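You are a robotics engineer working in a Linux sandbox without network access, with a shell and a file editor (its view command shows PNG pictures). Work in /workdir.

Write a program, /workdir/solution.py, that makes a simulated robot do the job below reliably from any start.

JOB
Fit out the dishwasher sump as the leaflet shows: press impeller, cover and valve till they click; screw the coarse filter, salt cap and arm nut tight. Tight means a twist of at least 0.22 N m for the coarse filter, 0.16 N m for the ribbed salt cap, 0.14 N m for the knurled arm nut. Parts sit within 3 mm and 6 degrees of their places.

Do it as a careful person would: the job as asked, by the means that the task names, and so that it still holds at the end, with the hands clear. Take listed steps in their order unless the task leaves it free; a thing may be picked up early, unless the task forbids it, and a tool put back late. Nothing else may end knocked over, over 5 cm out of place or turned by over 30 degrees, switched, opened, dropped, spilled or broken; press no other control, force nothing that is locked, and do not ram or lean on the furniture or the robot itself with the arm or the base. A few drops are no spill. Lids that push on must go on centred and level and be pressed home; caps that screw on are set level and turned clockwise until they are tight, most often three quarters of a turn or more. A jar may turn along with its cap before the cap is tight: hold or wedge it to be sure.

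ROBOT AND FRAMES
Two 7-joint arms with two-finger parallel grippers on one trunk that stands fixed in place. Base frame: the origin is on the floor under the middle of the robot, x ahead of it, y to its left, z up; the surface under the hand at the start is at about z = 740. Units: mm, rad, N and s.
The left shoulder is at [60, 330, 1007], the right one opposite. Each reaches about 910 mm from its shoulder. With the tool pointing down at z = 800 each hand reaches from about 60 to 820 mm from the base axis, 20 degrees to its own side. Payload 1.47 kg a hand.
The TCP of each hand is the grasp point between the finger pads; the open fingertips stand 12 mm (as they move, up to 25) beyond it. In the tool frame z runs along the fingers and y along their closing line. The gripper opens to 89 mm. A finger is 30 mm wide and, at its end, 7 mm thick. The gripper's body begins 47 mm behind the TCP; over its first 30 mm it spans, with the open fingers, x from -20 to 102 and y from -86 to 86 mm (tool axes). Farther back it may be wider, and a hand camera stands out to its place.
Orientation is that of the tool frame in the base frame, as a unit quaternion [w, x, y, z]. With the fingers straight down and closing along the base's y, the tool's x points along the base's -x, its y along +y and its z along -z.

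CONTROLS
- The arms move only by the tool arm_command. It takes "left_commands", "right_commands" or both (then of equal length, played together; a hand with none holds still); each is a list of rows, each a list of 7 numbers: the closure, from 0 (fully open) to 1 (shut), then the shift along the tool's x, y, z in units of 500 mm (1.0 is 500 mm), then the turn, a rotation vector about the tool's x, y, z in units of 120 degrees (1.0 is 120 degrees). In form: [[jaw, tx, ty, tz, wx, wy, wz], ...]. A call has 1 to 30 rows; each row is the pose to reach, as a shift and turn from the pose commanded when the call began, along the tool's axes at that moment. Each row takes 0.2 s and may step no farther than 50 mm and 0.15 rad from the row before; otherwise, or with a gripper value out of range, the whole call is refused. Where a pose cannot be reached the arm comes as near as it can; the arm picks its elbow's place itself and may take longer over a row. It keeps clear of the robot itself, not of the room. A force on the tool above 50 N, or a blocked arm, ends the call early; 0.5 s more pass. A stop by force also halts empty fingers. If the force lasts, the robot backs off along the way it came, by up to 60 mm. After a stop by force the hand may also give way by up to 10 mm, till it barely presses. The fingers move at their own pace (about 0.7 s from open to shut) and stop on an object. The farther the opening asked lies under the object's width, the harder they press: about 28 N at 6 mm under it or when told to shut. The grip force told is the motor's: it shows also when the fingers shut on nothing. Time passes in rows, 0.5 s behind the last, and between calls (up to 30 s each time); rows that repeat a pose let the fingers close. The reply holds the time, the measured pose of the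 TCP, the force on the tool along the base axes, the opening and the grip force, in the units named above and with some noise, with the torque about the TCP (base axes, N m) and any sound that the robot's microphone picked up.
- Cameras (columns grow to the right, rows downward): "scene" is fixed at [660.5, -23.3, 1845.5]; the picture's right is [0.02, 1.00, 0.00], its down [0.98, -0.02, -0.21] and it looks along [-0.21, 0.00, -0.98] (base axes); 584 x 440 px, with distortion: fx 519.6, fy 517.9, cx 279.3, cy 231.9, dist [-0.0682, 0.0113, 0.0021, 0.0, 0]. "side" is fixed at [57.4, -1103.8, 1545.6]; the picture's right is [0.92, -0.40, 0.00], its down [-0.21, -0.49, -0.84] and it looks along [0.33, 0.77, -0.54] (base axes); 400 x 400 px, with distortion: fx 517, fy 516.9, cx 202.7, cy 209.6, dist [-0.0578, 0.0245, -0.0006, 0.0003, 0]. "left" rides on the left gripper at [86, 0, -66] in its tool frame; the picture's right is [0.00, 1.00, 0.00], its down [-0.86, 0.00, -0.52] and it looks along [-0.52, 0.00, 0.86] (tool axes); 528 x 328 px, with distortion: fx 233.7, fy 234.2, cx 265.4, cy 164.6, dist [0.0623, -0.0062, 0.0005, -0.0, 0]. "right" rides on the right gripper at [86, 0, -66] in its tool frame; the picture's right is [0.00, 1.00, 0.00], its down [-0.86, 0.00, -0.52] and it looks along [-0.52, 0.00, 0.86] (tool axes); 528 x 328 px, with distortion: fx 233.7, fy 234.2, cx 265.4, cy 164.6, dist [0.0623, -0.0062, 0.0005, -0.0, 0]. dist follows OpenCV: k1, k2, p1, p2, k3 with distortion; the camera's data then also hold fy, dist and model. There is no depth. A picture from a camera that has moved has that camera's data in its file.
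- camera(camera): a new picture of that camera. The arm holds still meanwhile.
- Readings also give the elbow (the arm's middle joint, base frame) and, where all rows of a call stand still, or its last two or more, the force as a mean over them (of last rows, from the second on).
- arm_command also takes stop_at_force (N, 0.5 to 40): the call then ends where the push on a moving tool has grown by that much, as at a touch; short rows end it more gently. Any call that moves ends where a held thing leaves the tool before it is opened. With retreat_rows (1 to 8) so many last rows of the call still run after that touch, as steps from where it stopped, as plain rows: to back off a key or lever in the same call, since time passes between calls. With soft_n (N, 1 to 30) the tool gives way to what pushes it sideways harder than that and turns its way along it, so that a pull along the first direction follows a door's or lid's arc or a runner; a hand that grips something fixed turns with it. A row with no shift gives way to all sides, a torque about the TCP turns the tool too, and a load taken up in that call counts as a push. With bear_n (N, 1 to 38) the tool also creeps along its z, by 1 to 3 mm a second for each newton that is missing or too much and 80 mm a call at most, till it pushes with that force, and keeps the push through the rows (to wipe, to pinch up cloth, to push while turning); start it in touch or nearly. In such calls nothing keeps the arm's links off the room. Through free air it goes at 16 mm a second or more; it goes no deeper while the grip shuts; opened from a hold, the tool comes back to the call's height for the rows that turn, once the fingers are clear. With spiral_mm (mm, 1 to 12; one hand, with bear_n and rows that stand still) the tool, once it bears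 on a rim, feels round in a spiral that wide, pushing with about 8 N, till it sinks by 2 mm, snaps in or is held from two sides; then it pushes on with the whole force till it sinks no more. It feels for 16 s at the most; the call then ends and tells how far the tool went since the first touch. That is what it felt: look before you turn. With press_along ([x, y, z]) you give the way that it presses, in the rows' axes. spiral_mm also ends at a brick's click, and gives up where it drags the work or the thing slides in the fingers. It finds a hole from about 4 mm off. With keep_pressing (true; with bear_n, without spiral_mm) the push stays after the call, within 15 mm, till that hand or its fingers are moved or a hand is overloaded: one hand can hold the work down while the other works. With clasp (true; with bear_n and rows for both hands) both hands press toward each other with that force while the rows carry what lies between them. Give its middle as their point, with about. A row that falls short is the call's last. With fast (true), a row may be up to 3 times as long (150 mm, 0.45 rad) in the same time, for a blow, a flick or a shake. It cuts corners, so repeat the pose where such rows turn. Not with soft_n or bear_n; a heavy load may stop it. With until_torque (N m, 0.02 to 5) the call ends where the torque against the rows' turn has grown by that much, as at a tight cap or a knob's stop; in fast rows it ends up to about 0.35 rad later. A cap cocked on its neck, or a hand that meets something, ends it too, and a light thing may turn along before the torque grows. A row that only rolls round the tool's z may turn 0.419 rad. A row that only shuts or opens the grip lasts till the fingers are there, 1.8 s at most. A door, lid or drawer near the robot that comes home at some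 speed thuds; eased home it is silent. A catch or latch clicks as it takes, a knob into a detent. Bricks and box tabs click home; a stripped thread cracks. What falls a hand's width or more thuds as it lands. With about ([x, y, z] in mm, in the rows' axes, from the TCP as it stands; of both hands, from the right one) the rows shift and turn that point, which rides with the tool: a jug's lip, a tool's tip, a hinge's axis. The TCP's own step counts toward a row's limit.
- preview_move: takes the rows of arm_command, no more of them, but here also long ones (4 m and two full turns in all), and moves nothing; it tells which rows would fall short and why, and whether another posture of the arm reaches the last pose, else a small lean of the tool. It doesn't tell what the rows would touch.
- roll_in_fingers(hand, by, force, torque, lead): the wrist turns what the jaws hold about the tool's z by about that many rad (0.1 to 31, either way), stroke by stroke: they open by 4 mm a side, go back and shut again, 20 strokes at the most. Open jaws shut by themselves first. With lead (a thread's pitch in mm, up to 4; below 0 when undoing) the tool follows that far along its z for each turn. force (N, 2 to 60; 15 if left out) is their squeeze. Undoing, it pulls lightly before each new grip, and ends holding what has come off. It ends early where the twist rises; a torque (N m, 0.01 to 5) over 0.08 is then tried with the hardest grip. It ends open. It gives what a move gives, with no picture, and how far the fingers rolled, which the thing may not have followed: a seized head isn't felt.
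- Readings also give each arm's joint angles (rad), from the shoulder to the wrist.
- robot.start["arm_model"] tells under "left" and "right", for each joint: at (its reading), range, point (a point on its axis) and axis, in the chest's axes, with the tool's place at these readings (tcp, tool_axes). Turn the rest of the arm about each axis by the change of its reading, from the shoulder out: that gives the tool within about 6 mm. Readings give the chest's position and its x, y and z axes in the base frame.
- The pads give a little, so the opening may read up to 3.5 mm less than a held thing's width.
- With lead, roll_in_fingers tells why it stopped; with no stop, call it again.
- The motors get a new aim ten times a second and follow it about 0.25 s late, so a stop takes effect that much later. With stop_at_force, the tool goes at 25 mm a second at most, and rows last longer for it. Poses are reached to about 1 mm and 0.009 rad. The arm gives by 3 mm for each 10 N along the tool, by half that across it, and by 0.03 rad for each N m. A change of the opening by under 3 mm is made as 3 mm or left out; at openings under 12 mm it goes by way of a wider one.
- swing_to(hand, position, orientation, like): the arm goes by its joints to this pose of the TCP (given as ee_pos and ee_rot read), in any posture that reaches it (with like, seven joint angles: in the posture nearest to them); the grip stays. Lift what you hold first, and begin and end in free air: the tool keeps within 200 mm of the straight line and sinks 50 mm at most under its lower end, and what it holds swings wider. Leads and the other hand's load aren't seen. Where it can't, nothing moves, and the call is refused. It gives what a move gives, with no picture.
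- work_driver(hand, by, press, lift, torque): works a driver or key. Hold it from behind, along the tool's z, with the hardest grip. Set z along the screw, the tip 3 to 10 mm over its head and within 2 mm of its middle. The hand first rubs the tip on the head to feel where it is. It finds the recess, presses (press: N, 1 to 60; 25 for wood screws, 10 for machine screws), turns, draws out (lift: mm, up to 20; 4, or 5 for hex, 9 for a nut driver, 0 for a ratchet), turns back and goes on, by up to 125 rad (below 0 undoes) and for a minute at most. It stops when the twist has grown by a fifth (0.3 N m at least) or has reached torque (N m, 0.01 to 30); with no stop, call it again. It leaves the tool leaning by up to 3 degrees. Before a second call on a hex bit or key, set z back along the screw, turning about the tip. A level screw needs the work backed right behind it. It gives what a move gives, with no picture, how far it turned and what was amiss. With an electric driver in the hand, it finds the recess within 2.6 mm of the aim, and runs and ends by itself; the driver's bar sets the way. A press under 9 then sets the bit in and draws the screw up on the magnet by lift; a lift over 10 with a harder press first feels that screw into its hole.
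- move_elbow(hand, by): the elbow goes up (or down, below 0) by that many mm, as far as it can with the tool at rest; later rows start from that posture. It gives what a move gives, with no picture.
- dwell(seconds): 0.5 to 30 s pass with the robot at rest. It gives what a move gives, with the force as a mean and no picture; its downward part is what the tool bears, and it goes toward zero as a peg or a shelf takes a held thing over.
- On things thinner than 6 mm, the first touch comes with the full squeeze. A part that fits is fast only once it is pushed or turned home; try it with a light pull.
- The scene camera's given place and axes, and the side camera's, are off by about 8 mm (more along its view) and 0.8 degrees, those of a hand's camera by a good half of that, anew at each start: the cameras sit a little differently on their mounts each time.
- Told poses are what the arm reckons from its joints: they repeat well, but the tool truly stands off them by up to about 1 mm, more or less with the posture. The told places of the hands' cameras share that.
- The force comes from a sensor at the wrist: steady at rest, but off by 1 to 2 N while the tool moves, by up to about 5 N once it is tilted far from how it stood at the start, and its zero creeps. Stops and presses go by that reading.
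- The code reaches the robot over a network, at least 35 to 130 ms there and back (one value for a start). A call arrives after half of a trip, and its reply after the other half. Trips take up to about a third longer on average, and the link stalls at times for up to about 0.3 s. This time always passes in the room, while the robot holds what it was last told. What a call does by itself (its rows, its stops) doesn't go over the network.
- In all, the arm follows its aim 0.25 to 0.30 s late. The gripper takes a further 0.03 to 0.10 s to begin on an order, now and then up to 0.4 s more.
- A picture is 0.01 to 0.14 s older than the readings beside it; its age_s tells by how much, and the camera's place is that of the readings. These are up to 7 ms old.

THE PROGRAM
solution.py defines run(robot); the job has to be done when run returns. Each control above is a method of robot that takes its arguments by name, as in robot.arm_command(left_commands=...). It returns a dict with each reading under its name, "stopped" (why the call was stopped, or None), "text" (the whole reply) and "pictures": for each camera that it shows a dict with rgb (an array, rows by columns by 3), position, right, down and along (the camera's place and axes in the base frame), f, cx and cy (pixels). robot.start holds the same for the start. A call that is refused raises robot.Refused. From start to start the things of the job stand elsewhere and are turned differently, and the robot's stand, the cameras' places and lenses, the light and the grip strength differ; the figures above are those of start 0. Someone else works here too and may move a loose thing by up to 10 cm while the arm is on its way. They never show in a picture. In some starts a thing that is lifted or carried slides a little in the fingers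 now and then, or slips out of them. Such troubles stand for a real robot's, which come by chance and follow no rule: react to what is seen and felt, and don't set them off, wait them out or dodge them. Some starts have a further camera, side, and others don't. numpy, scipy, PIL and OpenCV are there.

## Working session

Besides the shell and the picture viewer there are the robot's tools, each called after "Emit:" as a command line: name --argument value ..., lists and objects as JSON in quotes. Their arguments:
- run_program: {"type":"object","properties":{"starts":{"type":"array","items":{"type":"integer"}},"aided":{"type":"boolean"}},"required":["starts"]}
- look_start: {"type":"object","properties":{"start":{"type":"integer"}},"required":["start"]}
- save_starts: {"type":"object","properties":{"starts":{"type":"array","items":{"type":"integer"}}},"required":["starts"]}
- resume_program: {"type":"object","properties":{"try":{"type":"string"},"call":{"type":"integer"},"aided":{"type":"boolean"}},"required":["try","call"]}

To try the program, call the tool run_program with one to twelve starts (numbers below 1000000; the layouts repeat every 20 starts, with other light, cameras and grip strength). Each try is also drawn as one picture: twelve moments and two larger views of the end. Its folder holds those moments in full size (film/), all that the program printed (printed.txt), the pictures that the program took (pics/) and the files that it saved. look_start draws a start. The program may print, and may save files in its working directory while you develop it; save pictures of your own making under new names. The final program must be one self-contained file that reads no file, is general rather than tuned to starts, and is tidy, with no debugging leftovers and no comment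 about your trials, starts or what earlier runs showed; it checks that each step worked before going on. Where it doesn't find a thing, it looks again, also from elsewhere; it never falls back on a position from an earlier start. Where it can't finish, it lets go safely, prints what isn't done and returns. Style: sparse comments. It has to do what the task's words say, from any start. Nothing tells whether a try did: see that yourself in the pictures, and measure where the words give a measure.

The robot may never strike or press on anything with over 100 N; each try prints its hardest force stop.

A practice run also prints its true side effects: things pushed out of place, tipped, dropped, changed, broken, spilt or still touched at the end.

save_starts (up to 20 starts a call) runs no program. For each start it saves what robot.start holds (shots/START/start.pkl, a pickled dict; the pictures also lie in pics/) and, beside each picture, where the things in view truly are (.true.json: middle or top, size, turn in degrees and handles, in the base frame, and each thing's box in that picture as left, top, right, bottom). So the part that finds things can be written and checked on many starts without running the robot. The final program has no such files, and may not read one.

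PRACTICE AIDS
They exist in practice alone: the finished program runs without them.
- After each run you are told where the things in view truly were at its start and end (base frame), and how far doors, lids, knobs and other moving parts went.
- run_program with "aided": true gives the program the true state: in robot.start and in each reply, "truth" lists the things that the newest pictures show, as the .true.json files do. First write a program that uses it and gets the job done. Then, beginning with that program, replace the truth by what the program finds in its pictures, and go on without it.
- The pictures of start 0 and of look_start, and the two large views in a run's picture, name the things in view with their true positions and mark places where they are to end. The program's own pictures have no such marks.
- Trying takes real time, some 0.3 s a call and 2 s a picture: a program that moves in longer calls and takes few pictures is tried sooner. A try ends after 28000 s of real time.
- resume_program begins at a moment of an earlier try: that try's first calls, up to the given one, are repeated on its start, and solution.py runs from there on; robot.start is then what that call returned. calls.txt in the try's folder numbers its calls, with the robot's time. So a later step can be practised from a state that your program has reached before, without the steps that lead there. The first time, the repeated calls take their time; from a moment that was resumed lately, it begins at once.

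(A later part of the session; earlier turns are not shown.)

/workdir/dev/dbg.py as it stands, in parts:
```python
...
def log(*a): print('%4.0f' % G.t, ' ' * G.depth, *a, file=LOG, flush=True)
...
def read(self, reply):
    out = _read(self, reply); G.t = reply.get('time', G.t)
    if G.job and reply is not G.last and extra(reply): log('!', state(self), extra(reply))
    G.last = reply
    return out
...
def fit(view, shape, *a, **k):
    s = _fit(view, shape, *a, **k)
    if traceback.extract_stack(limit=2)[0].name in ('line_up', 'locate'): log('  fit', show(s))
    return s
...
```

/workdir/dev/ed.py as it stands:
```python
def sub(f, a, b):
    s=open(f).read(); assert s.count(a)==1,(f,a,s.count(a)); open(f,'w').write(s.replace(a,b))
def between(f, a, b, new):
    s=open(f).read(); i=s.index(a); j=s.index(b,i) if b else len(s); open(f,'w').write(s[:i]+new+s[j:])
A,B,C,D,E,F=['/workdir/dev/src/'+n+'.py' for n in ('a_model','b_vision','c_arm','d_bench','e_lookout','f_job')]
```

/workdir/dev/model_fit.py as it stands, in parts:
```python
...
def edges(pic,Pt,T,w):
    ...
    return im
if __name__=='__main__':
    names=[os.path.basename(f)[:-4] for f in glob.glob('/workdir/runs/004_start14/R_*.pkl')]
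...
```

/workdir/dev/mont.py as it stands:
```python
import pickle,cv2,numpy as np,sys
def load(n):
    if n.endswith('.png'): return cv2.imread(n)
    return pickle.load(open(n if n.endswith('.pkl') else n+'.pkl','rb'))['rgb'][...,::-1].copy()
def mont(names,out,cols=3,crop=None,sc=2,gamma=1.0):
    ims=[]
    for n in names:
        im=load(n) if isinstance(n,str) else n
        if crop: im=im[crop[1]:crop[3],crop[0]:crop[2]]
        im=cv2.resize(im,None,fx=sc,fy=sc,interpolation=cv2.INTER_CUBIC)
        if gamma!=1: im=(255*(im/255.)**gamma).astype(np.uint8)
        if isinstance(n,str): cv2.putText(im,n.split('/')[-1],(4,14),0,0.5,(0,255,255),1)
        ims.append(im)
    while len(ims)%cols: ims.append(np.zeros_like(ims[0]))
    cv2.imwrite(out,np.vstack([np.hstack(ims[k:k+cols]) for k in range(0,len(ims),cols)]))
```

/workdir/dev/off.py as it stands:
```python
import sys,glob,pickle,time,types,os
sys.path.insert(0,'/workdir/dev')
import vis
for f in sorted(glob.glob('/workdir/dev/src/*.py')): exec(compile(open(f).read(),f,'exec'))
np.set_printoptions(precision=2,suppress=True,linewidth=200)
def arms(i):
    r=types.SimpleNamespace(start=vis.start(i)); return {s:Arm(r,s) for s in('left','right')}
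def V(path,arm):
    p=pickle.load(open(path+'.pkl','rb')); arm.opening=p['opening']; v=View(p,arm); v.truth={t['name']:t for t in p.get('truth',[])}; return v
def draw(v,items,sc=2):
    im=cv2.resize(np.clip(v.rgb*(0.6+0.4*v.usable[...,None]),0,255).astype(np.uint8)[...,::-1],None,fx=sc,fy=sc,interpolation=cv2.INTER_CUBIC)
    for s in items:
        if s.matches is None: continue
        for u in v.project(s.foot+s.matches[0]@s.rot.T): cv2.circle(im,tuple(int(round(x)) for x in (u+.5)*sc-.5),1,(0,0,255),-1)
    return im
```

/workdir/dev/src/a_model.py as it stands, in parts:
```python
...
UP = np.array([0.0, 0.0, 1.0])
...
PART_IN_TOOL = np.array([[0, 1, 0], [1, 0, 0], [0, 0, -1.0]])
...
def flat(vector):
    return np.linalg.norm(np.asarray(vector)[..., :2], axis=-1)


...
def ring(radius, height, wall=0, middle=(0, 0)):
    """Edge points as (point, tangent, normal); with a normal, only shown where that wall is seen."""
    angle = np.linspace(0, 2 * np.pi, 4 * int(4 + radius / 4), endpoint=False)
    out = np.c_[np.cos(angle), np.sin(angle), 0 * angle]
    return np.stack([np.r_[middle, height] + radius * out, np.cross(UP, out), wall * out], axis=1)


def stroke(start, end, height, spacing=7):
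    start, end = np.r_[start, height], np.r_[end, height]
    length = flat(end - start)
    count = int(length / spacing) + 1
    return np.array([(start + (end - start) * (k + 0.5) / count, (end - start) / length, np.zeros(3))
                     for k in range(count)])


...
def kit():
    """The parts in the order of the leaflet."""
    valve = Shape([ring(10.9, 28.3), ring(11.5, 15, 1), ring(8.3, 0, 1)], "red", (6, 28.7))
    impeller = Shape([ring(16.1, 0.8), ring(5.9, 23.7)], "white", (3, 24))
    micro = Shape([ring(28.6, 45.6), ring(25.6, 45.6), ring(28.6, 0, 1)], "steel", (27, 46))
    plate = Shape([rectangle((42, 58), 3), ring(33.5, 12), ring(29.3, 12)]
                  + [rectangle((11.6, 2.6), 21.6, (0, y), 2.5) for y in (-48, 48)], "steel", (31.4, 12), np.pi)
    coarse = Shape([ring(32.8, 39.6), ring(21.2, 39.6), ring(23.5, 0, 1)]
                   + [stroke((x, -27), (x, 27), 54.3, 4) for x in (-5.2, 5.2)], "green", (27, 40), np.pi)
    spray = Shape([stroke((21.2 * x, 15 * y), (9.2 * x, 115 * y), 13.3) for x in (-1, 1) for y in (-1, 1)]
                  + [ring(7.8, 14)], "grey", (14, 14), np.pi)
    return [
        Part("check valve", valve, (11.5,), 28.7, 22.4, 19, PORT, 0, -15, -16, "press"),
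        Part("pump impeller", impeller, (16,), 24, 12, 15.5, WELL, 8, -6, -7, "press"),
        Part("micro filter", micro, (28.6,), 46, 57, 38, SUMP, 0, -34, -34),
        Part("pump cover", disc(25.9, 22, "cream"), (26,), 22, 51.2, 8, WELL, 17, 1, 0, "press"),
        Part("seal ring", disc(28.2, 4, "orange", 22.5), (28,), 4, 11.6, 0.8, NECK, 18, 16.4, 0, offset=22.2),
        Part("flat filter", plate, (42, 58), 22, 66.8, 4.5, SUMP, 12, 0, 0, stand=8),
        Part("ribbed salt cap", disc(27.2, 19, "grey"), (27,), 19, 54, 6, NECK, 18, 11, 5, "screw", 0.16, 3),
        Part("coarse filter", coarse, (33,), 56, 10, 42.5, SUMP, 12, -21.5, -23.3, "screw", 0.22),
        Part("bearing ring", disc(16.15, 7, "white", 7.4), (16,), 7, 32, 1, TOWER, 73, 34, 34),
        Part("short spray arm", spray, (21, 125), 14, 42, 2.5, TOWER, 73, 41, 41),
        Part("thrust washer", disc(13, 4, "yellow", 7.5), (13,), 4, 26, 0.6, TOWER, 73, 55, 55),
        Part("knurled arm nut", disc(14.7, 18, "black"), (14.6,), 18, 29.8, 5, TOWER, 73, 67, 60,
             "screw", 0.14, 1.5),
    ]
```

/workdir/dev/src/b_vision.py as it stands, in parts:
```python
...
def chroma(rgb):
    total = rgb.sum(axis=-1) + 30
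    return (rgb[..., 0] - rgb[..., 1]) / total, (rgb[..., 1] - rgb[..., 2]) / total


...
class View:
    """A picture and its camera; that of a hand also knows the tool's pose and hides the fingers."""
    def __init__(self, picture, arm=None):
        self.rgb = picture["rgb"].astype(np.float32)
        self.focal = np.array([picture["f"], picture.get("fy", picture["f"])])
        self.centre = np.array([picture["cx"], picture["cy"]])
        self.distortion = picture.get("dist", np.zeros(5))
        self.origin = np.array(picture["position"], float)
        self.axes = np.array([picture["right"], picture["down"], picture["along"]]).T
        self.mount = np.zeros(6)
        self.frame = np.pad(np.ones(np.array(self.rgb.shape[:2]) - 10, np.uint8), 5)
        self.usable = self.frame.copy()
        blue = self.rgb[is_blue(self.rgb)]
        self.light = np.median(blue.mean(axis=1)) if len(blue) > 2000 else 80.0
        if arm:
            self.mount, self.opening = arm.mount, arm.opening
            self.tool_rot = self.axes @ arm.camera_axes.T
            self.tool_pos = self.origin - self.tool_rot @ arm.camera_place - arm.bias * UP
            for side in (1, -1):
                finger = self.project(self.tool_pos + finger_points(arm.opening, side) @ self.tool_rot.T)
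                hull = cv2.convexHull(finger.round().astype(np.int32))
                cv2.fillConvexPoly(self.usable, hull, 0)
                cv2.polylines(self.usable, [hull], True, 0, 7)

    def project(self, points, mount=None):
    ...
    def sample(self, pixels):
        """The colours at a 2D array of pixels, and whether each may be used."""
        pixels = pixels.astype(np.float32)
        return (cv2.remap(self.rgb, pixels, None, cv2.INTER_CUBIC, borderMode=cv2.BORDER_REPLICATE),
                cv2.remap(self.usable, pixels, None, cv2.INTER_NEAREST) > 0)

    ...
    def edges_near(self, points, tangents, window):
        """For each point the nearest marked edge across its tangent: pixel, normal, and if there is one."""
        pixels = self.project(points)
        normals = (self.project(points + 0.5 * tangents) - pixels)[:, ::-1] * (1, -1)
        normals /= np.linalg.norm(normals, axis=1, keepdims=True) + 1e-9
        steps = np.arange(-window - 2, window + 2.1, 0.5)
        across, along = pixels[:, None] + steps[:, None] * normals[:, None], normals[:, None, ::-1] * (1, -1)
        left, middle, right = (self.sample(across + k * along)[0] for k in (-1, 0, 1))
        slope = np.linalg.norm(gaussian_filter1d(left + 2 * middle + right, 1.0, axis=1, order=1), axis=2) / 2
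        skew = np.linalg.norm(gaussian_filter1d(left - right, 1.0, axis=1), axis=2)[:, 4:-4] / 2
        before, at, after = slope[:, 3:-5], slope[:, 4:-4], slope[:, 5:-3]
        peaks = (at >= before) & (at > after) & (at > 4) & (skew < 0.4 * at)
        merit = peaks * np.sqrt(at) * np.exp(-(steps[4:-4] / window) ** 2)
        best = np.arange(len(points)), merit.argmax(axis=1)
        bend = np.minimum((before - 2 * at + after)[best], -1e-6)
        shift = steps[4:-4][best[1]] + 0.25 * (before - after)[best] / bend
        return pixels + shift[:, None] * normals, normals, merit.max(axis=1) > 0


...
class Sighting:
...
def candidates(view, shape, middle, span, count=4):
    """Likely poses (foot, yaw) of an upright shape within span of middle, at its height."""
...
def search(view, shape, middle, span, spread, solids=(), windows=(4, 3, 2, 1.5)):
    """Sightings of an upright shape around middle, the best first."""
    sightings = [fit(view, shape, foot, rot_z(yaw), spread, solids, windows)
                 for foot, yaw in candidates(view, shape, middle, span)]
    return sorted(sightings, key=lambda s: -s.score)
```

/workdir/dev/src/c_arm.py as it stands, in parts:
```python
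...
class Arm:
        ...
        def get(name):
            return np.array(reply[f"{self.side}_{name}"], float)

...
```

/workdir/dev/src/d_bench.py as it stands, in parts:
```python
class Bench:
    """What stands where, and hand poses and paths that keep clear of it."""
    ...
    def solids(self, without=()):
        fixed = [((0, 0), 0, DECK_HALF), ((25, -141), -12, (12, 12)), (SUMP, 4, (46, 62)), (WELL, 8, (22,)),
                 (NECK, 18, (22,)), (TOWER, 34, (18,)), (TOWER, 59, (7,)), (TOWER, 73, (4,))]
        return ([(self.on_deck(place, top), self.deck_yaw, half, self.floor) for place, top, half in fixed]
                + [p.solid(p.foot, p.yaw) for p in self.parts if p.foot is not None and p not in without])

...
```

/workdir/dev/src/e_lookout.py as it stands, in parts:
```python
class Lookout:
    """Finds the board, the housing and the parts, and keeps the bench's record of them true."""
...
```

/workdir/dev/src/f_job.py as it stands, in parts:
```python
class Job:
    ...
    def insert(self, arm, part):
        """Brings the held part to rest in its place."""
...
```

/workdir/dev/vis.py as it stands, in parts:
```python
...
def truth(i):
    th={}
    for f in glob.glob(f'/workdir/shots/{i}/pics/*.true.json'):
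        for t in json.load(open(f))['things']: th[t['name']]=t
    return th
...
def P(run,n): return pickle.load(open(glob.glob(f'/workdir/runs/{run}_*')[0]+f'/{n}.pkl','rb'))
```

```bash
cd /workdir/runs; c(){ sed 's/  */ /g; s/\[ /[/g; s/ \]/]/g' | cut -c1-210; }; echo == 42; grep -B9 -A6 "X line_up" 014_start42/log.txt | c; echo == 49; grep -B7 -A3 "X " 014_start49/log.txt | c | head -90
```

```text
== 42
 335 assign [] left ['coarse filter']
 335 fit seen [88.9 369.9 -50.] score 0.63 (1.00 0.63 0.92) tilt 0.0 yaw 0.0
 335 fit seen [88.9 369.9 -50.] score 0.63 (1.00 0.63 0.92) tilt 0.0 yaw 0.0
 335 < locate l [87.2 370.7 45.7] yaw 1.61 F [-0.2 0.3 -0.6] Tz 0.00 w 26.0/0 pump impeller@[88.9 369.9 -50.] 0 -> 
 340 < grip l [88.6 369.8 -9.4] yaw 1.61 F [0.1 0.1 -0.2] Tz 0.01 w 12.0/28 pump impeller@[88.9 369.9 -50.] 0 1.61 -> 
 345 look 042_pump_impeller TRUE [49.3 89.7 30.] 5.0 tilt 0
 345 fit seen [48.7 92. 29.1] score 0.56 (0.62 0.56 0.75) tilt 7.5 yaw 7.7
 345 fit seen [48.5 90. 29.1] score 0.32 (0.58 0.33 0.62) tilt 0.0 yaw 7.6
 345 < follow_housing -> True deck [638.8 -14.7 812.] 0.5 true [638. -15.] 0.0
 345 X line_up Trouble('the pump impeller has slid in the fingers')
 345 X insert Trouble('the pump impeller has slid in the fingers')
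 345 X install Trouble('the pump impeller has slid in the fingers')
 345 > let_go
 345 > set_down l [49.4 89.7 70.2] yaw 1.70 F [-0.2 0.6 -0.4] Tz 0.00 w 12.0/28 [624. 155. 762.]
 351 < lower l [-14.6 169.6 -9.7] yaw 2.06 F [0.3 0.4 2.6] Tz 0.00 w 12.0/28 802.56 4 -> 
 353 < release l [-15.3 169.5 -10.9] yaw 2.06 F [-0.3 0.5 -0.5] Tz 0.01 w 21.7/0 -> 
== 49
 192 > install seal ring@[-85.2 -199.2 -51.] 0
 199 look 018_seal_ring TRUE [-84.5 -200.7 -50.] 0.0 tilt 0
 199 fit seen [-83.8 -200.8 -50.] score 0.82 (0.88 0.82 0.94) tilt 0.0 yaw 0.0
 199 fit seen [-83.8 -200.8 -50.] score 0.82 (0.88 0.82 0.94) tilt 0.0 yaw 0.0
 199 < locate r [-85.5 -199.4 22.8] yaw -1.50 F [-0.2 -0.3 0.2] Tz 0.00 w 19.8/0 seal ring@[-83.8 -200.8 -50.] 0 -> 
 205 < grip r [-61.8 -199.5 -24.3] yaw -1.51 F [-0.2 -0.3 0.1] Tz -0.01 w 10.9/28 seal ring@[-83.8 -200.8 -50.] 0 -1.51 -> 
 207 ! r [-61.1 -199. 58.8] yaw -1.51 F [-0.3 0. -0.3] Tz -0.02 w 0.0/23 ['stopped in row 6 (right hand): the held thing left the tool; the commanded pose is now the measured one']
 207 X insert Trouble('the right hand was stopped as it rose')
 207 X install Trouble('the right hand was stopped as it rose')
 207 > let_go
 208 < let_go -> 
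 208 > install seal ring@[-83.8 -200.8 -50.] 0
--
 492 < lower r [12.2 -30.6 73.4] yaw -1.58 F [-2. -1.2 3.7] Tz 0.00 w 41.9/27 879.26 5 -> 
 496 look 037_short_spray_arm TRUE [11.3 -29.2 88.] 0.0 tilt 1
 496 fit seen [11.8 -30.4 88.6] score 0.85 (0.78 0.85 0.87) tilt 0.0 yaw 179.7
 496 fit seen [11.8 -31.2 89.3] score 0.73 (0.75 0.73 0.87) tilt 0.0 yaw 179.7
 496 < follow_housing -> True deck [487.5 -14.7 812.] -0.2 true [487. -15.] 0.0
 496 < line_up r [12. -30.2 121.3] yaw -1.58 F [0.1 0.2 -1.1] Tz -0.01 w 41.9/27 -> -0.00 hold [-0. -0.3 26.3]
 503 < lower r [11.8 -30.5 73.6] yaw -1.58 F [-0.5 -2.3 3.5] Tz 0.00 w 41.9/28 879.26 5 -> 
 505 X insert Trouble('the short spray arm does not go in')
 505 X install Trouble('the short spray arm does not go in')
 505 > let_go
 505 > set_down r [11.6 -30.2 85.4] yaw -1.58 F [0.2 -0.2 -0.9] Tz -0.01 w 41.9/28 [359. -168. 762.]
 514 < lower r [-128.5 -152.6 -17.5] yaw -1.57 F [-0.5 -1.2 3.3] Tz -0.06 w 41.9/27 788.26 4 -> 
--
 521 assign ['short spray arm@[-128.6 -153.5 -51.1] 0'] left []
 524 look 039_short_spray_arm TRUE [-128.5 -153.3 -50.] 0.0 tilt 0
 524 fit seen [-128.3 -153.5 -50.] score 1.00 (0.93 1.00 0.93) tilt 0.0 yaw 0.2
 524 fit seen [-128.3 -153.4 -50.] score 1.00 (0.93 1.00 0.93) tilt 0.0 yaw 0.2
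 524 < locate r [-128.8 -153.4 36.9] yaw -1.57 F [-0.1 0.1 -0.6] Tz -0.01 w 56.0/0 short spray arm@[-128.3 -153.4 -50.] 0 -> 
 524 < hunt short spray arm@[-128.3 -153.4 -50.] 0 [359. -168.1 794.4] -> 
 526 look 040_short_spray_arm TRUE [-128.5 -153.3 -50.] 0.0 tilt 0
 526 X locate Trouble('the short spray arm is not where it was')
 526 X install Trouble('the short spray arm is not where it was')
 526 > let_go
 526 < let_go -> 
 526 > install short spray arm@[-128.3 -153.4 -50.] 0
--
 529 look 041_short_spray_arm TRUE [-128.5 -153.3 -50.] 0.0 tilt 0
 529 < follow_housing -> True deck [487.4 -15.9 812.] -0.2 true [487. -15.] 0.0
 529 < in_place short spray arm 41 -> seen [12.3 -30.4 40.6] score 0.00 (0.26 0.00 0.00) tilt 0.2 yaw -0.2 
 529 < in_place short spray arm 41 -> seen [12.3 -30.4 40.6] score 0.00 (0.26 0.00 0.00) tilt 0.2 yaw -0.2 
 529 < sits short spray arm -> False 
 529 assign ['short spray arm@[-128.4 -152.2 -51.] 0'] left []
 532 look 042_short_spray_arm TRUE [-128.4 -152.1 -50.] 0.0 tilt 0
 532 X locate Trouble('the short spray arm is not where it was')
 541 look 043_short_spray_arm TRUE [-128.4 -152.1 -50.] 0.0 tilt 0
 541 < follow_housing -> True deck [487.8 -15.2 812.] -0.2 true [487. -15.] 0.0
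 541 < in_place short spray arm 41 -> seen [12.3 -30. 41.8] score 0.00 (0.26 0.00 0.00) tilt 0.6 yaw -1.0 
```

```bash
cd /workdir/dev; cat > st.py <<'E'
import sys,re,glob
import numpy as np
run=sys.argv[1]
def nums(s): return [float(x) for x in re.findall(r'-?\d+\.?\d*',s)]
for d in sorted(glob.glob('/workdir/runs/%s_*'%run)):
    L=open(d+'/log.txt').read().split('\n'); out=[]; cur=None
    for k,l in enumerate(L):
        if '> install' in l: name=l.split('install ')[1].split('@')[0]; cur=name.split()[-1][:4] if name.split()[-1] not in('filter','ring') else name[:4]
        if ' look ' in l and 'TRUE' in l: t=nums(l.split('TRUE')[1])
        if '< line_up' in l:
            pos=nums(l.split('line_up')[1])[:3]; hold=nums(l.split('hold')[1])
            out.append('%s %+.1f'%(cur,t[2]-(pos[2]-hold[2])))
        if 'X ' in l and 'X install' in l: out.append('X')
    print(d[-7:],' '.join(out))
E
python3 st.py 014; cd ../runs; c(){ sed 's/  */ /g; s/\[ /[/g; s/ \]/]/g' | cut -c1-190; }; grep -A22 "> install short" 014_start49/log.txt | head -24 | grep -v "fit seen\|follow_h" | c;  echo; tail -12 014_start44/log.txt | c; grep -B4 -A8 "X grip" 014_start57/log.txt | c
```

```text
start42 valv -0.3 X impe -0.5 micr -0.7 cove -0.9 seal -0.4 flat -0.6 cap -0.2 coar -1.1 bear -0.7 arm -0.7 arm -1.0 wash +0.2 nut +0.4
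start44 valv -0.4 impe -0.4 micr -0.4 cove +0.2 seal -0.7 flat -0.7 cap -0.5 coar -0.8 bear +0.1 arm +0.1 wash -0.9 nut -0.1
start49 valv -0.2 impe -0.5 micr +0.2 cove -0.6 X seal -0.9 flat -0.1 cap +0.1 coar -0.3 bear -0.3 arm -7.1 arm -6.7 arm -7.0 X X arm +0.8 wash -0.1 nut +0.4
start57 valv +0.3 X impe +0.2 micr +0.1 cove +0.1 seal -0.4 flat -1.1 cap -0.4 coar -0.1 bear +0.0 arm -0.8 wash -0.7 nut +0.1
 453 > install short spray arm@[0.9 -375.6 -45.6] 90
 458 look 034_short_spray_arm TRUE [0.4 -374.2 -50.] 90.0 tilt 0
 458 < locate r [0.5 -375.6 38.] yaw 0.00 F [0.1 0. -0.2] Tz 0.01 w 56.0/0 short spray arm@[1.4 -375. -50.] 90 -> 
 464 < grip r [1.4 -375. -23.7] yaw -0.01 F [0.5 -0.1 -0.1] Tz 0.01 w 41.9/28 short spray arm@[1.4 -375. -50.] 90 0.00 -> 
 471 look 035_short_spray_arm TRUE [12.4 -30.2 88.] 0.0 tilt 0
 471 < line_up r [12.1 -30.7 121.4] yaw -1.58 F [-0.1 0. -0.8] Tz 0.00 w 41.9/28 -> 0.00 hold [-0. -0.3 26.3]
 477 < lower r [12.1 -29.5 73.6] yaw -1.58 F [-0.6 -0.2 4.3] Tz 0.00 w 41.9/28 879.26 5 -> 
 482 look 036_short_spray_arm TRUE [11.4 -30.5 88.] 0.0 tilt 0
 482 < line_up r [11.4 -31.3 121.] yaw -1.57 F [0.1 -0.1 -0.8] Tz 0.00 w 41.9/27 -> 0.00 hold [-0. 0.3 26.3]
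 492 < lower r [12.2 -30.6 73.4] yaw -1.58 F [-2. -1.2 3.7] Tz 0.00 w 41.9/27 879.26 5 -> 
 496 look 037_short_spray_arm TRUE [11.3 -29.2 88.] 0.0 tilt 1
 496 < line_up r [12. -30.2 121.3] yaw -1.58 F [0.1 0.2 -1.1] Tz -0.01 w 41.9/27 -> -0.00 hold [-0. -0.3 26.3]
--

 822 < install knurled arm nut@[12.1 -30. 60.] -133 -> 
 825 look 042_knurled_arm_nut TRUE [11.4 -29.8 60.] 10.0 tilt 0
 825 < follow_housing -> True deck [637.9 -115.5 812.] 0.0 true [638. -115.] 0.0
 825 X square_up Trouble('the short spray arm does not lie along the housing')
 825 > let_go
 825 < let_go -> 
 826 look 043_knurled_arm_nut TRUE [11.1 -29.5 60.] 10.0 tilt 0
 826 < follow_housing -> True deck [638.1 -114.9 812.] -0.1 true [638. -115.] 0.0
 826 X square_up Trouble('the short spray arm does not lie along the housing')
 826 > let_go
 826 < let_go -> 
 830 UNDONE ['short spray arm']
 109 look 011_pump_impeller TRUE [89.9 370.1 -50.] 0.0 tilt 0
 109 fit seen [89.5 370.2 -50.] score 0.63 (1.00 0.63 0.92) tilt 0.0 yaw 0.0
 109 fit seen [89.5 370.2 -50.] score 0.63 (1.00 0.63 0.92) tilt 0.0 yaw 0.0
 109 < locate l [89.2 371. 44.] yaw 1.68 F [-0.2 0.2 0.2] Tz 0.00 w 25.9/0 pump impeller@[89.5 370.2 -50.] 0 -> 
 116 X grip Trouble('the fingers missed the pump impeller')
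 116 X install Trouble('the fingers missed the pump impeller')
 116 > let_go
 116 < let_go -> 
 116 > install pump impeller@[89.5 370.2 -50.] 0
 116 > hunt pump impeller@[89.5 370.2 -50.] 0 [527.6 255.1 762.]
 119 look 012_pump_impeller TRUE [125.9 314.1 -50.] 1.0 tilt 0
 119 assign ['pump impeller@[126.7 314.3 -49.7] 0'] left []
 122 look 013_pump_impeller TRUE [125.9 314.1 -50.] 1.0 tilt 0
```

```bash
cd /workdir/dev; python3 - <<'E'
import sys,glob; sys.path.insert(0,'.')
from mont import *
R='/workdir/runs/014_start%d/%03d_'
g=lambda s,n: glob.glob(R%(s,n)+'*')[0]
last=sorted(glob.glob('/workdir/runs/014_start44/*.pkl'))[-1]
mont([g(42,6),g(42,14),g(42,42),g(49,39),g(49,40),last],'/tmp/c03.png',2,None,1.5)
E
```

```text
(no output)
```

View /tmp/c03.png

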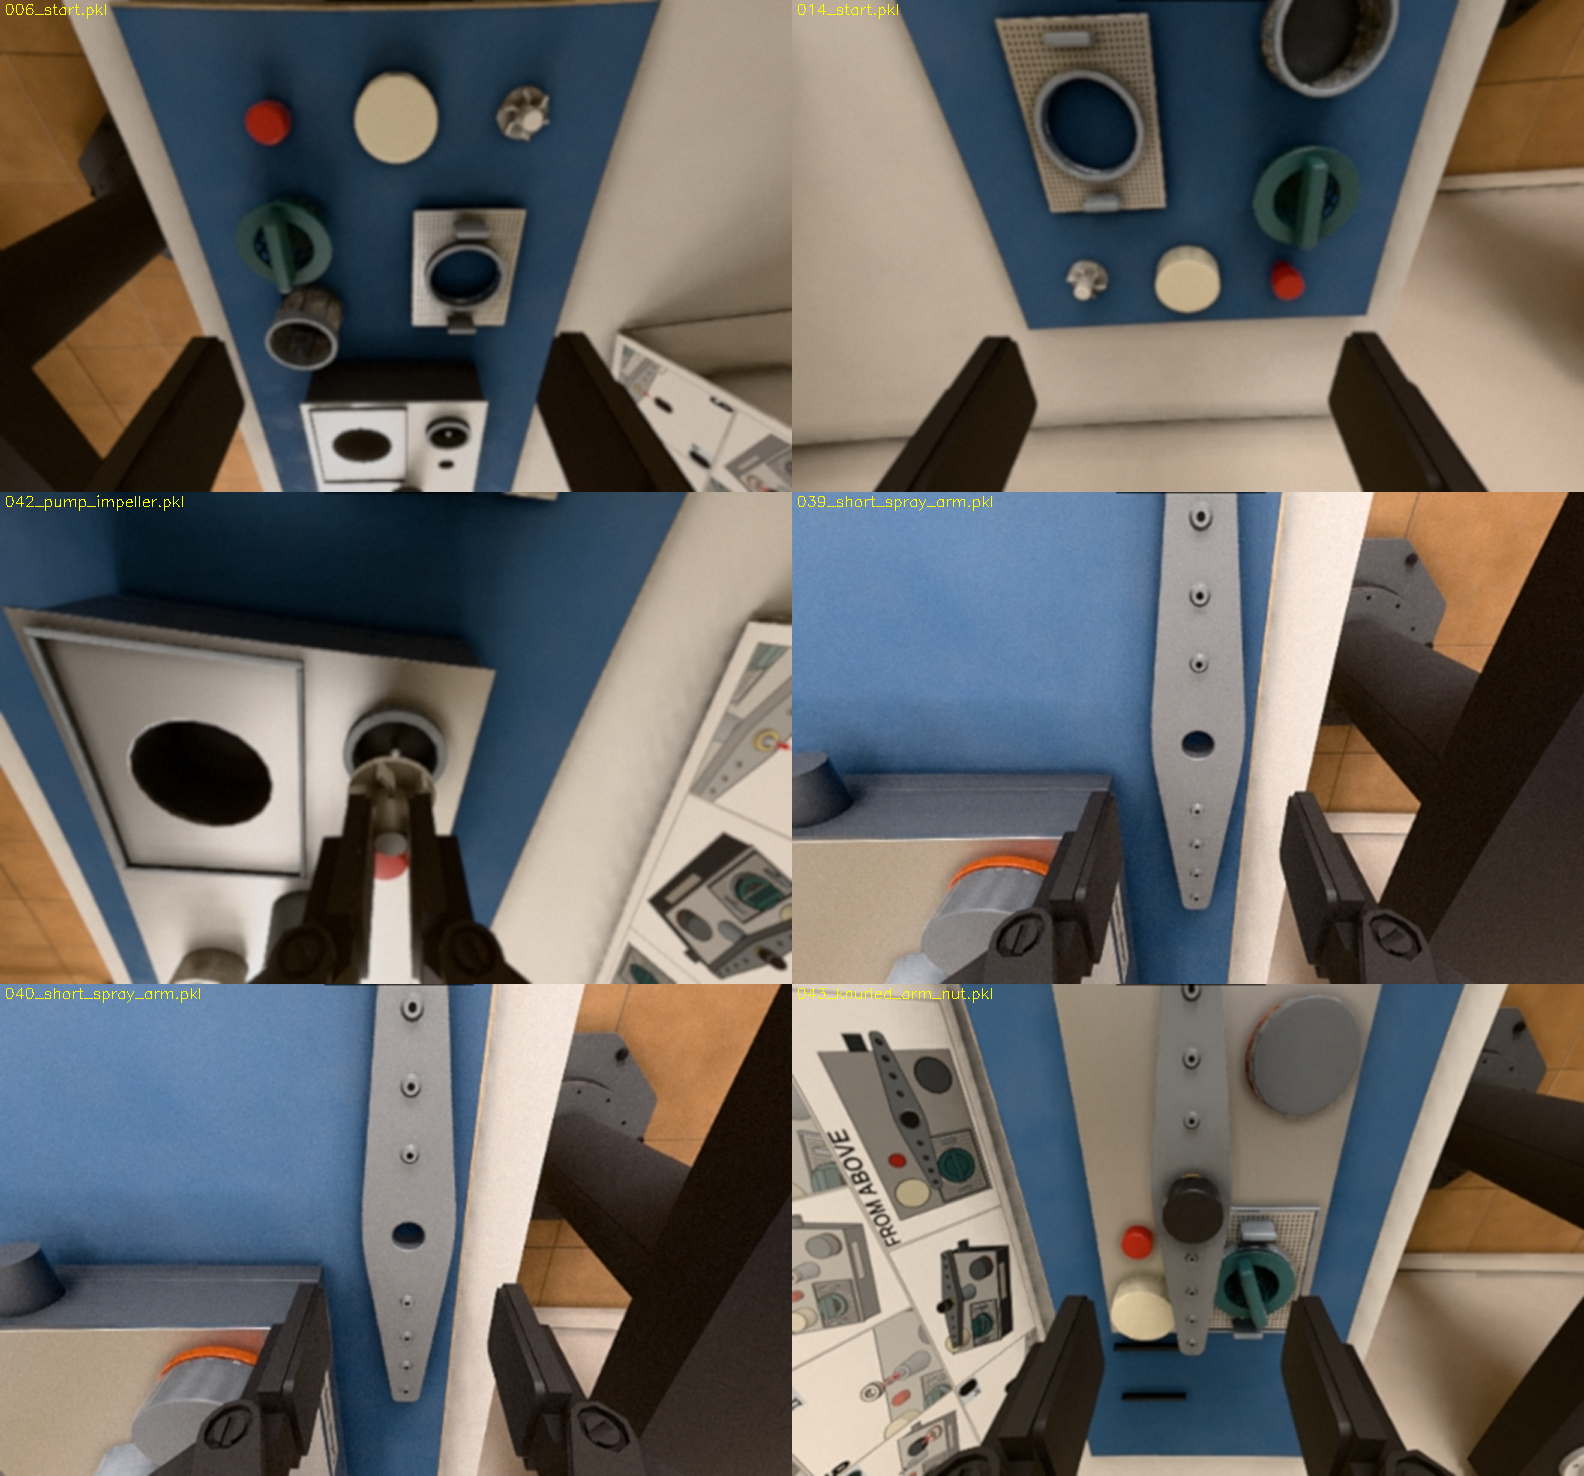

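```bash
cd /workdir/dev; cat >> off.py <<'E'
def VV(path):
    p=pickle.load(open(path,'rb'))
    a=types.SimpleNamespace(mount=p['mount'],opening=p['opening'],camera_axes=p['camera_axes'],camera_place=p['camera_place'],bias=p['bias'])
    v=View(p,a); v.p=p; v.truth={t['name']:t for t in p['truth']}
    b=v.bench=Bench(kit()); s=p['bench']; b.deck,b.deck_yaw,b.board,b.board_yaw=s['deck'].copy(),s['deck_yaw'],s['board'],s['board_yaw']
    for q,(f,y,pl,fi) in zip(b.parts,s['parts']): q.foot,q.yaw,q.placed,q.fitted=f,y,pl,fi
    v.P={q.name.split()[0]:q for q in b.parts}; v.lo=Lookout(None,None,b)
    return v
def G(run,s,n): return VV(glob.glob('/workdir/runs/%03d_start%d/%03d_*.pkl'%(run,s,n))[0])
def tfoot(v,p):
    t=v.truth.get(p.name); return None if t is None else np.r_[t['centre'][:2],t['foot_top_z'][0]]
def S(s): return '%s yaw %.0f tilt %.1f score %.2f (%.2f %.2f %.2f)'%(s.foot,np.degrees(s.yaw),np.degrees(s.tilt),s.score,s.shown,s.support,s.colour)
E
cat > /tmp/t15.py <<'E'
import sys; sys.path.insert(0,'/workdir/dev')
from off import *
ims=[]
for n in (6,14,15):
    v=G(14,42,n); p=v.P['coarse']; t=tfoot(v,p); print(n,t,v.light)
    s=fit(v,p.shape,t,np.eye(3),(3,3,4,0,0,.1)); print(' from truth',S(s))
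    for q in search(v,p.shape,t,(100,100),(3,3,4,0,0,.1))[:2]: print('  ',S(q))
    u=v.project(t+p.shape.patch); rgb=v.sample(u[None])[0][0]; print('  rgb',np.median(rgb,0),[np.median(c) for c in chroma(rgb)])
    c=v.project(t+[0,0,40]).astype(int); ims.append(cv2.resize(draw(v,[s],4)[max(c[1]-50,0)*4:(c[1]+50)*4,(c[0]-50)*4:(c[0]+50)*4],(400,400)))
v=G(14,49,40); p=v.P['short']; t=tfoot(v,p)
for q in search(v,p.shape,p.foot,(20,20),(3,3,4,0,0,.1),v.bench.solids([p])): print('  arm',S(q))
print(candidates(v,p.shape,p.foot,(20,20)))
v=G(14,42,42); p=v.bench.parts[1]; rot, foot = v.tool_rot @ PART_IN_TOOL, v.tool_pos + v.tool_rot @ v.p['hold']
w=(6,4,3,2,1.5)
for s in (fit(v,p.shape,foot,rot,(1.5,3,4,.1,.03,0),(),w,p.grip),fit(v,p.shape,foot,rot,(1,0,2,0,0,0),(),w),Sighting(foot,rot,matches=(p.shape.edges[:,0],))):
    print(S(s)); c=v.project(foot).astype(int); ims.append(draw(v,[s],4)[(c[1]-30)*4:(c[1]+70)*4,(c[0]-50)*4:(c[0]+50)*4])
cv2.imwrite('/tmp/c04.png',(255*(np.vstack([np.hstack(ims[:3]),np.hstack(ims[3:])])/255.)**.7).astype(np.uint8))
E
python3 /tmp/t15.py
```

```text
6 [563. 275. 762.] 56.0
 from truth [562.79 274.58 761.29] yaw 2 tilt 0.0 score 0.54 (1.00 0.54 0.83)
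   [562.79 274.58 761.29] yaw 2 tilt 0.0 score 0.54 (1.00 0.54 0.83)
   [553.48 267.24 762.3 ] yaw 2 tilt 0.0 score 0.14 (1.00 0.26 0.08)
  rgb [48.28 67.45 62.79] [np.float32(-0.087982446), np.float32(0.024849404)]
14 [563. 275. 762.] 57.0
 from truth [563.28 273.73 763.25] yaw 0 tilt 0.0 score 0.52 (1.00 0.52 0.95)
   [563.28 273.73 763.25] yaw 0 tilt 0.0 score 0.52 (1.00 0.52 0.95)
   [573.96 278.82 761.9 ] yaw 8 tilt 0.0 score 0.10 (1.00 0.16 0.15)
  rgb [44.43 67.49 60.71] [np.float32(-0.11399961), np.float32(0.035303473)]
15 [563. 275. 762.] 59.333332
 from truth [562.69 275.05 762.77] yaw 2 tilt 0.0 score 0.54 (1.00 0.54 0.92)
   [562.69 275.05 762.77] yaw 2 tilt 0.0 score 0.54 (1.00 0.54 0.92)
   [571.14 283.3  761.96] yaw 1 tilt 0.0 score 0.14 (1.00 0.22 0.16)
  rgb [40.9  67.53 62.21] [np.float32(-0.12966442), np.float32(0.02745276)]
  arm [ 357.11 -150.7   761.3 ] yaw 0 tilt 0.0 score 0.49 (1.00 0.49 0.91)
  arm [ 379.19 -176.1   758.39] yaw 163 tilt 0.0 score 0.24 (0.74 0.24 0.90)
  arm [ 356.14 -171.85  763.9 ] yaw 178 tilt 0.0 score 0.22 (0.90 0.22 0.93)
  arm [ 380.27 -153.7   763.97] yaw 162 tilt 0.0 score 0.14 (0.78 0.16 0.44)
[(array([ 356.41, -170.87,  762.  ]), np.float64(3.1)), (array([ 356.41, -148.45,  762.  ]), np.float64(0.0)), (array([ 378.82, -154.06,  762.  ]), np.float64(2.85)), (array([ 378.82, -176.47,  762.  ]), np.float64(2.85))]
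[687.42  77.33 841.09] yaw 8 tilt 7.5 score 0.56 (0.62 0.56 0.75)
[687.15  75.36 841.09] yaw 8 tilt 0.0 score 0.32 (0.58 0.33 0.62)
[687.05  75.35 841.81] yaw 8 tilt 0.0 score 0.00 (0.00 0.00 0.00)
```

View /tmp/c04.png

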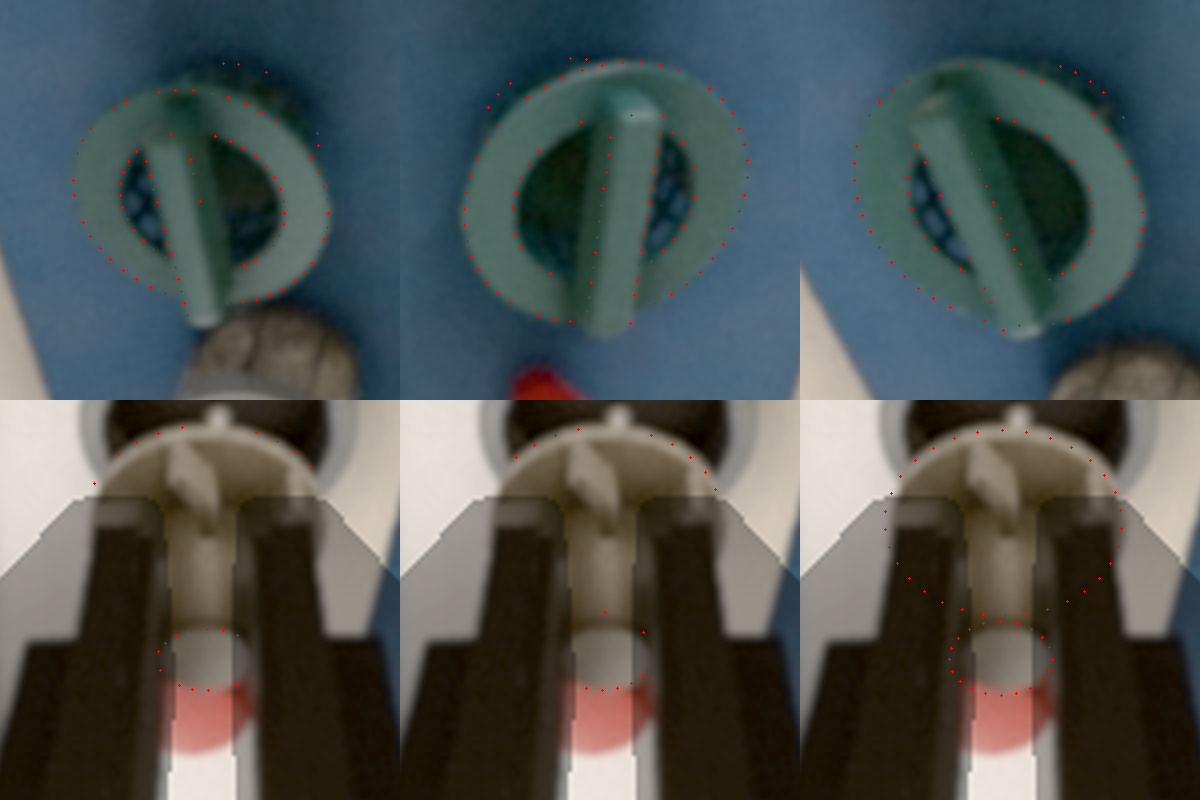

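```bash
cd /workdir/dev; cat > /tmp/t16.py <<'E'
import sys; sys.path.insert(0,'/workdir/dev')
from off import *
def grain(v):
    sm=cv2.GaussianBlur(v.rgb,(0,0),0.7)
    g=np.linalg.norm(sm[:,2:]-sm[:,:-2],axis=2)/2
    return np.percentile(g,[30,50])
for d in sorted(glob.glob('/workdir/runs/01[234]_*')):
    o=[]
    for f in sorted(glob.glob(d+'/*.pkl'))[1:8:3]:
        v=VV(f); o.append('%s %3.0f %s'%(v.p['side'][0],v.light,grain(v)))
    print(d[-11:],*o)
E
python3 /tmp/t16.py; cat /tmp/t5.py
```

```text
012_start21 r  78 [0.49 0.87] r  87 [0.46 0.78]
012_start23 r  88 [1.   1.66]
012_start25 r  73 [0.7  1.19]
012_start26 r  90 [0.44 0.8 ] r  93 [0.39 0.63]
012_start27 r  68 [0.67 1.12] r  80 [0.6  0.94]
012_start28 r  76 [0.5  0.93] r 105 [0.46 0.76]
012_start30 r  94 [0.56 1.03] r  91 [0.49 0.82]
012_start31 r  71 [0.61 1.08] r  95 [0.54 0.87]
013_start40 r  68 [1.08 1.73]
013_start41 r  86 [0.73 1.22] r 100 [0.68 1.09]
013_start45 r  73 [0.87 1.44] r  95 [0.77 1.21]
013_start46 r  78 [0.51 0.91] r  77 [0.45 0.72]
013_start47 r  57 [0.57 0.95] r  66 [0.56 0.9 ]
013_start48 r  83 [0.55 1.01] r 104 [0.48 0.81]
013_start50 r  57 [0.84 1.37]
013_start51 r  68 [0.66 1.13] r  77 [0.59 0.95]
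014_start42 r  92 [0.53 0.97] l  78 [0.57 0.99] r  90 [0.66 1.27]
014_start44 r  86 [0.62 1.19] l  89 [0.95 1.56] l  43 [0.95 1.58]
014_start49 r  82 [0.99 1.62] l  92 [0.62 1.12] l  46 [0.6  1.08]
014_start57 r  82 [1.15 1.83] l 100 [0.59 1.06] l  64 [0.61 1.15]
exec(open('/workdir/dev/off.py').read())
M=pickle.load(open('/workdir/dev/mounts.pkl','rb')); R={}
for d in sorted(glob.glob('/workdir/runs/00[89]_*')):
    i=int(d.split('start')[1]); A=arms(i); TT=vis.truth(i); T=np.array(TT['sump housing']['centre'])+[0,11,-61]
    for p in kit():
        side='left' if TT[p.name]['centre'][1]>T[1] else 'right'; a=A[side]; a.mount[:]=M[i,side]
        v=V(f"{d}/{p.name.replace(' ','_')}_look",a); c=np.r_[v.truth[p.name]['centre'][:2],762+8*(p.name=='flat filter')]
        s=search(v,p.shape,c+[3.3,-5.5,0],(25,25),(3,3,0,0,0,.1*bool(p.shape.period)))[0]
        f=fit(v,p.shape,s.foot,s.rot,(5,5,8,.2,.2,.1*bool(p.shape.period)),windows=(3,2,2,1.5))
        g=fit(v,p.shape,s.foot,s.rot,(5,5,8,0,0,.1*bool(p.shape.period)),windows=(3,2,2,1.5))
        e=v.tool_rot.T@(s.foot-c)
        R.setdefault(p.name,[]).append([s.score,e[0],e[1],g.foot[2]-c[2],f.foot[2]-c[2],np.degrees(f.tilt),np.degrees(wrap(s.yaw-np.radians(v.truth[p.name]['yaw']+90),np.pi))*bool(p.shape.period)])
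print('score ex ey | z | z tilt | yaw')
for n,r in R.items(): r=np.array(r); print('%-16s'%n,'%.2f'%r[:,0].min(),r.mean(0),r.std(0)[1:])
```

```bash
cd /workdir/dev; python3 - <<'E'
from ed import *
sub(B,'''        self.light = np.median(blue.mean(axis=1)) if len(blue) > 2000 else 80.0
''','''        self.light = np.median(blue.mean(axis=1)) if len(blue) > 2000 else 80.0
        smooth = cv2.GaussianBlur(self.rgb, (0, 0), 0.7)
        self.faintest = np.clip(1.7 * np.percentile(np.linalg.norm(smooth[:, 2:] - smooth[:, :-2], axis=2), 30), 2, 4)
''')
sub(B,'(at > 4)','(at > self.faintest)')
sub(A,'''                  + [ring(7.8, 14)], "grey", (14, 14), np.pi)''','''                  + [stroke((-6, y), (6, y), 13.3, 2.5) for y in (-125, 125)] + [ring(7.8, 14)], "grey", (14, 14), np.pi)''')
E
cat > /tmp/t17.py <<'E'
import sys; sys.path.insert(0,'/workdir/dev')
from off import *
M=pickle.load(open('/workdir/dev/mounts.pkl','rb')); VS=[]
for d in sorted(glob.glob('/workdir/runs/00[89]_*')):
    i=int(d.split('start')[1]); A=arms(i)
    for side in ('left','right'):
        a=A[side]; a.mount[:]=M[i,side]; v=V(f'{d}/{side}_kit',a); v.side=side; VS.append(v)
for s in (42,44,49,57):
    for f in sorted(glob.glob('/workdir/runs/014_start%d/*_start.pkl'%s)):
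        v=VV(f); v.side=v.p['side']
        if v.tool_pos[2]>940 and abs(v.tool_pos[1]-v.bench.board[1])>250 and v.side==('left' if v.tool_pos[1]>0 else 'right'): VS.append(v)
VS=VS[:36]
for mode in ('old','new'):
  R={}
  for v in VS:
    if mode=='old': v.f0=v.faintest; v.faintest=4
    else: v.faintest=v.f0
    mid=np.r_[v.tool_pos[0],v.tool_pos[1]-75*np.sign(v.tool_pos[1]),762]
    for p in kit():
        t=tfoot(v,p); r=R.setdefault(p.name,([],[]))
        ss=[s for lv in {0,p.stand} for s in search(v,p.shape,mid+lv*UP,(180,190),(3,3,4,0,0,p.shape.spin))]
        others=[np.array(q['centre']) for n,q in v.truth.items() if 'board' not in n]
        if t is not None and abs(t[1]-mid[1])<170: r[0].append(max([0]+[s.score for s in ss if flat(s.foot-t)<6]))
        r[1].append(max([0]+[s.score for s in ss if min(flat(s.foot-o) for o in others)>25]))
  print(mode)
  for n,(a,b) in R.items(): print(' %-16s'%n,len(a),np.sort(a)[:4],'neg',np.sort(b)[-3:])
E
time python3 /tmp/t17.py
```

```text
old
 check valve      18 [0.64 0.68 0.7  0.7 ] neg [0.18 0.18 0.18]
 pump impeller    18 [0.   0.   0.6  0.62] neg [0.44 0.46 0.48]
 micro filter     18 [0.6  0.64 0.67 0.72] neg [0.5  0.75 0.77]
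 pump cover       18 [0.85 0.88 0.9  0.9 ] neg [0.29 0.58 0.6 ]
 seal ring        18 [0.77 0.77 0.78 0.78] neg [0.17 0.18 0.19]
 flat filter      18 [0.79 0.79 0.8  0.81] neg [0.6  0.61 0.61]
 ribbed salt cap  18 [0.88 0.91 0.91 0.91] neg [0.45 0.64 0.71]
 coarse filter    18 [0.52 0.53 0.53 0.53] neg [0.19 0.2  0.21]
 bearing ring     18 [0.79 0.86 0.87 0.88] neg [0.39 0.39 0.45]
 short spray arm  16 [0.82 0.84 0.84 0.86] neg [0.44 0.44 0.51]
 thrust washer    18 [0.79 0.79 0.81 0.84] neg [0.27 0.27 0.28]
 knurled arm nut  18 [0.87 0.87 0.88 0.88] neg [0.44 0.46 0.48]
new
 check valve      18 [0.64 0.68 0.7  0.7 ] neg [0.2  0.2  0.23]
 pump impeller    18 [0.   0.   0.6  0.62] neg [0.44 0.46 0.48]
 micro filter     18 [0.6  0.64 0.67 0.72] neg [0.5  0.75 0.77]
 pump cover       18 [0.85 0.88 0.9  0.9 ] neg [0.3  0.58 0.59]
 seal ring        18 [0.77 0.77 0.78 0.78] neg [0.18 0.19 0.19]
 flat filter      18 [0.79 0.8  0.8  0.81] neg [0.63 0.63 0.63]
 ribbed salt cap  18 [0.88 0.91 0.91 0.91] neg [0.45 0.65 0.71]
 coarse filter    18 [0.51 0.53 0.54 0.54] neg [0.21 0.22 0.24]
 bearing ring     18 [0.79 0.86 0.87 0.88] neg [0.4  0.42 0.45]
 short spray arm  16 [0.76 0.84 0.84 0.84] neg [0.47 0.48 0.54]
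 thrust washer    18 [0.79 0.79 0.81 0.84] neg [0.27 0.27 0.28]
 knurled arm nut  18 [0.87 0.87 0.88 0.88] neg [0.43 0.46 0.48]
real	1m39.745s
user	1m36.588s
sys	0m5.344s
```

```bash
cd /workdir/dev; cat > /tmp/t18.py <<'E'
import sys; sys.path.insert(0,'/workdir/dev')
from off import *
M=pickle.load(open('/workdir/dev/mounts.pkl','rb'))
def views(name):
    VS=[]
    for d in sorted(glob.glob('/workdir/runs/00[89]_*')):
        i=int(d.split('start')[1]); A=arms(i); a=A['left']; a.mount[:]=M[i,'left']
        for n in ('left_kit',name.replace(' ','_')+'_look'): v=V(f'{d}/{n}',a); v.tag=d[-7:]+n; VS.append(v)
    for s in (42,44,49,57):
        for n in (6,): v=G(14,s,n); v.tag=str(s); VS.append(v)
        v=VV(sorted(glob.glob('/workdir/runs/014_start%d/*%s.pkl'%(s,name.replace(' ','_'))))[0]); v.tag=str(s); VS.append(v)
    return [v for v in VS if name in v.truth]
if __name__=='__main__':
  ims=[]
  for p in (kit()[1],kit()[7]):
    VS=views(p.name); sc=[]
    for v in VS:
        t=tfoot(v,p); s=fit(v,p.shape,t,np.eye(3),(3,3,4,0,0,p.shape.spin)); v.s=s; v.t=t
        b=search(v,p.shape,t+[30,-40,0],(180,190),(3,3,4,0,0,p.shape.spin)); v.b=max([0]+[q.score for q in b if flat(q.foot-t)<6])
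    print([(round(v.s.score,2),round(float(v.b),2)) for v in VS])
    VS.sort(key=lambda v:v.b)
    for v in VS[:3]+VS[-3:]:
        c=v.project(v.t+[0,0,p.height/2]).astype(int); h=int(p.half[0]*1.7*234/np.linalg.norm(v.origin-v.t)*1.2)+3
        im=draw(v,[v.s],8)[max(c[1]-h,0)*8:(c[1]+h)*8,(c[0]-h)*8:(c[0]+h)*8]; ims.append(cv2.resize(im,(260,260),interpolation=cv2.INTER_AREA))
  cv2.imwrite('/tmp/c05.png',(255*(np.vstack([np.hstack(ims[:6]),np.hstack(ims[6:])])/255.)**.8).astype(np.uint8))
E
python3 /tmp/t18.py | sed 's/np.float64//g; s/np.float32//g'
```

```text
[((0.85), 0.85), ((0.63), 0.63), ((0.79), 0.79), ((0.73), 0.73), ((0.75), 0.73), ((0.62), 0.62), ((0.83), 0.83), ((0.77), 0.77), ((0.79), 0.79), ((0.69), 0.69), ((0.85), 0.85), ((0.69), 0.67), ((0.77), 0.77), ((0.69), 0.71), ((0.81), 0.81), ((0.63), 0.63), ((0.81), 0.81), ((0.69), 0.69), ((0.77), 0.79), ((0.71), 0.69), ((0.79), 0.79), ((0.67), 0.67), ((0.85), 0.87), ((0.54), 0.63), ((0.83), 0.81), ((0.63), 0.63), ((0.83), 0.83), ((0.62), 0.58), ((0.87), 0.87), ((0.71), 0.71), ((0.83), 0.83), ((0.65), 0.65)]
[((0.63), 0.63), ((0.75), 0.75), ((0.61), 0.61), ((0.78), 0.78), ((0.6), 0.6), ((0.82), 0.82), ((0.63), 0.63), ((0.78), 0.78), ((0.63), 0.63), ((0.79), 0.79), ((0.59), 0.59), ((0.53), 0.53), ((0.59), 0.62), ((0.71), 0.71), ((0.65), 0.65), ((0.8), 0.8), ((0.65), 0.65), ((0.77), 0.77), ((0.62), 0.63), ((0.75), 0.75), ((0.65), 0.64), ((0.8), 0.8), ((0.66), 0.65), ((0.8), 0.8), ((0.55), 0.55), ((0.68), 0.68), ((0.65), 0.65), ((0.79), 0.78), ((0.66), 0.66), ((0.72), 0.72), ((0.61), 0.57), ((0.79), 0.79)]
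```

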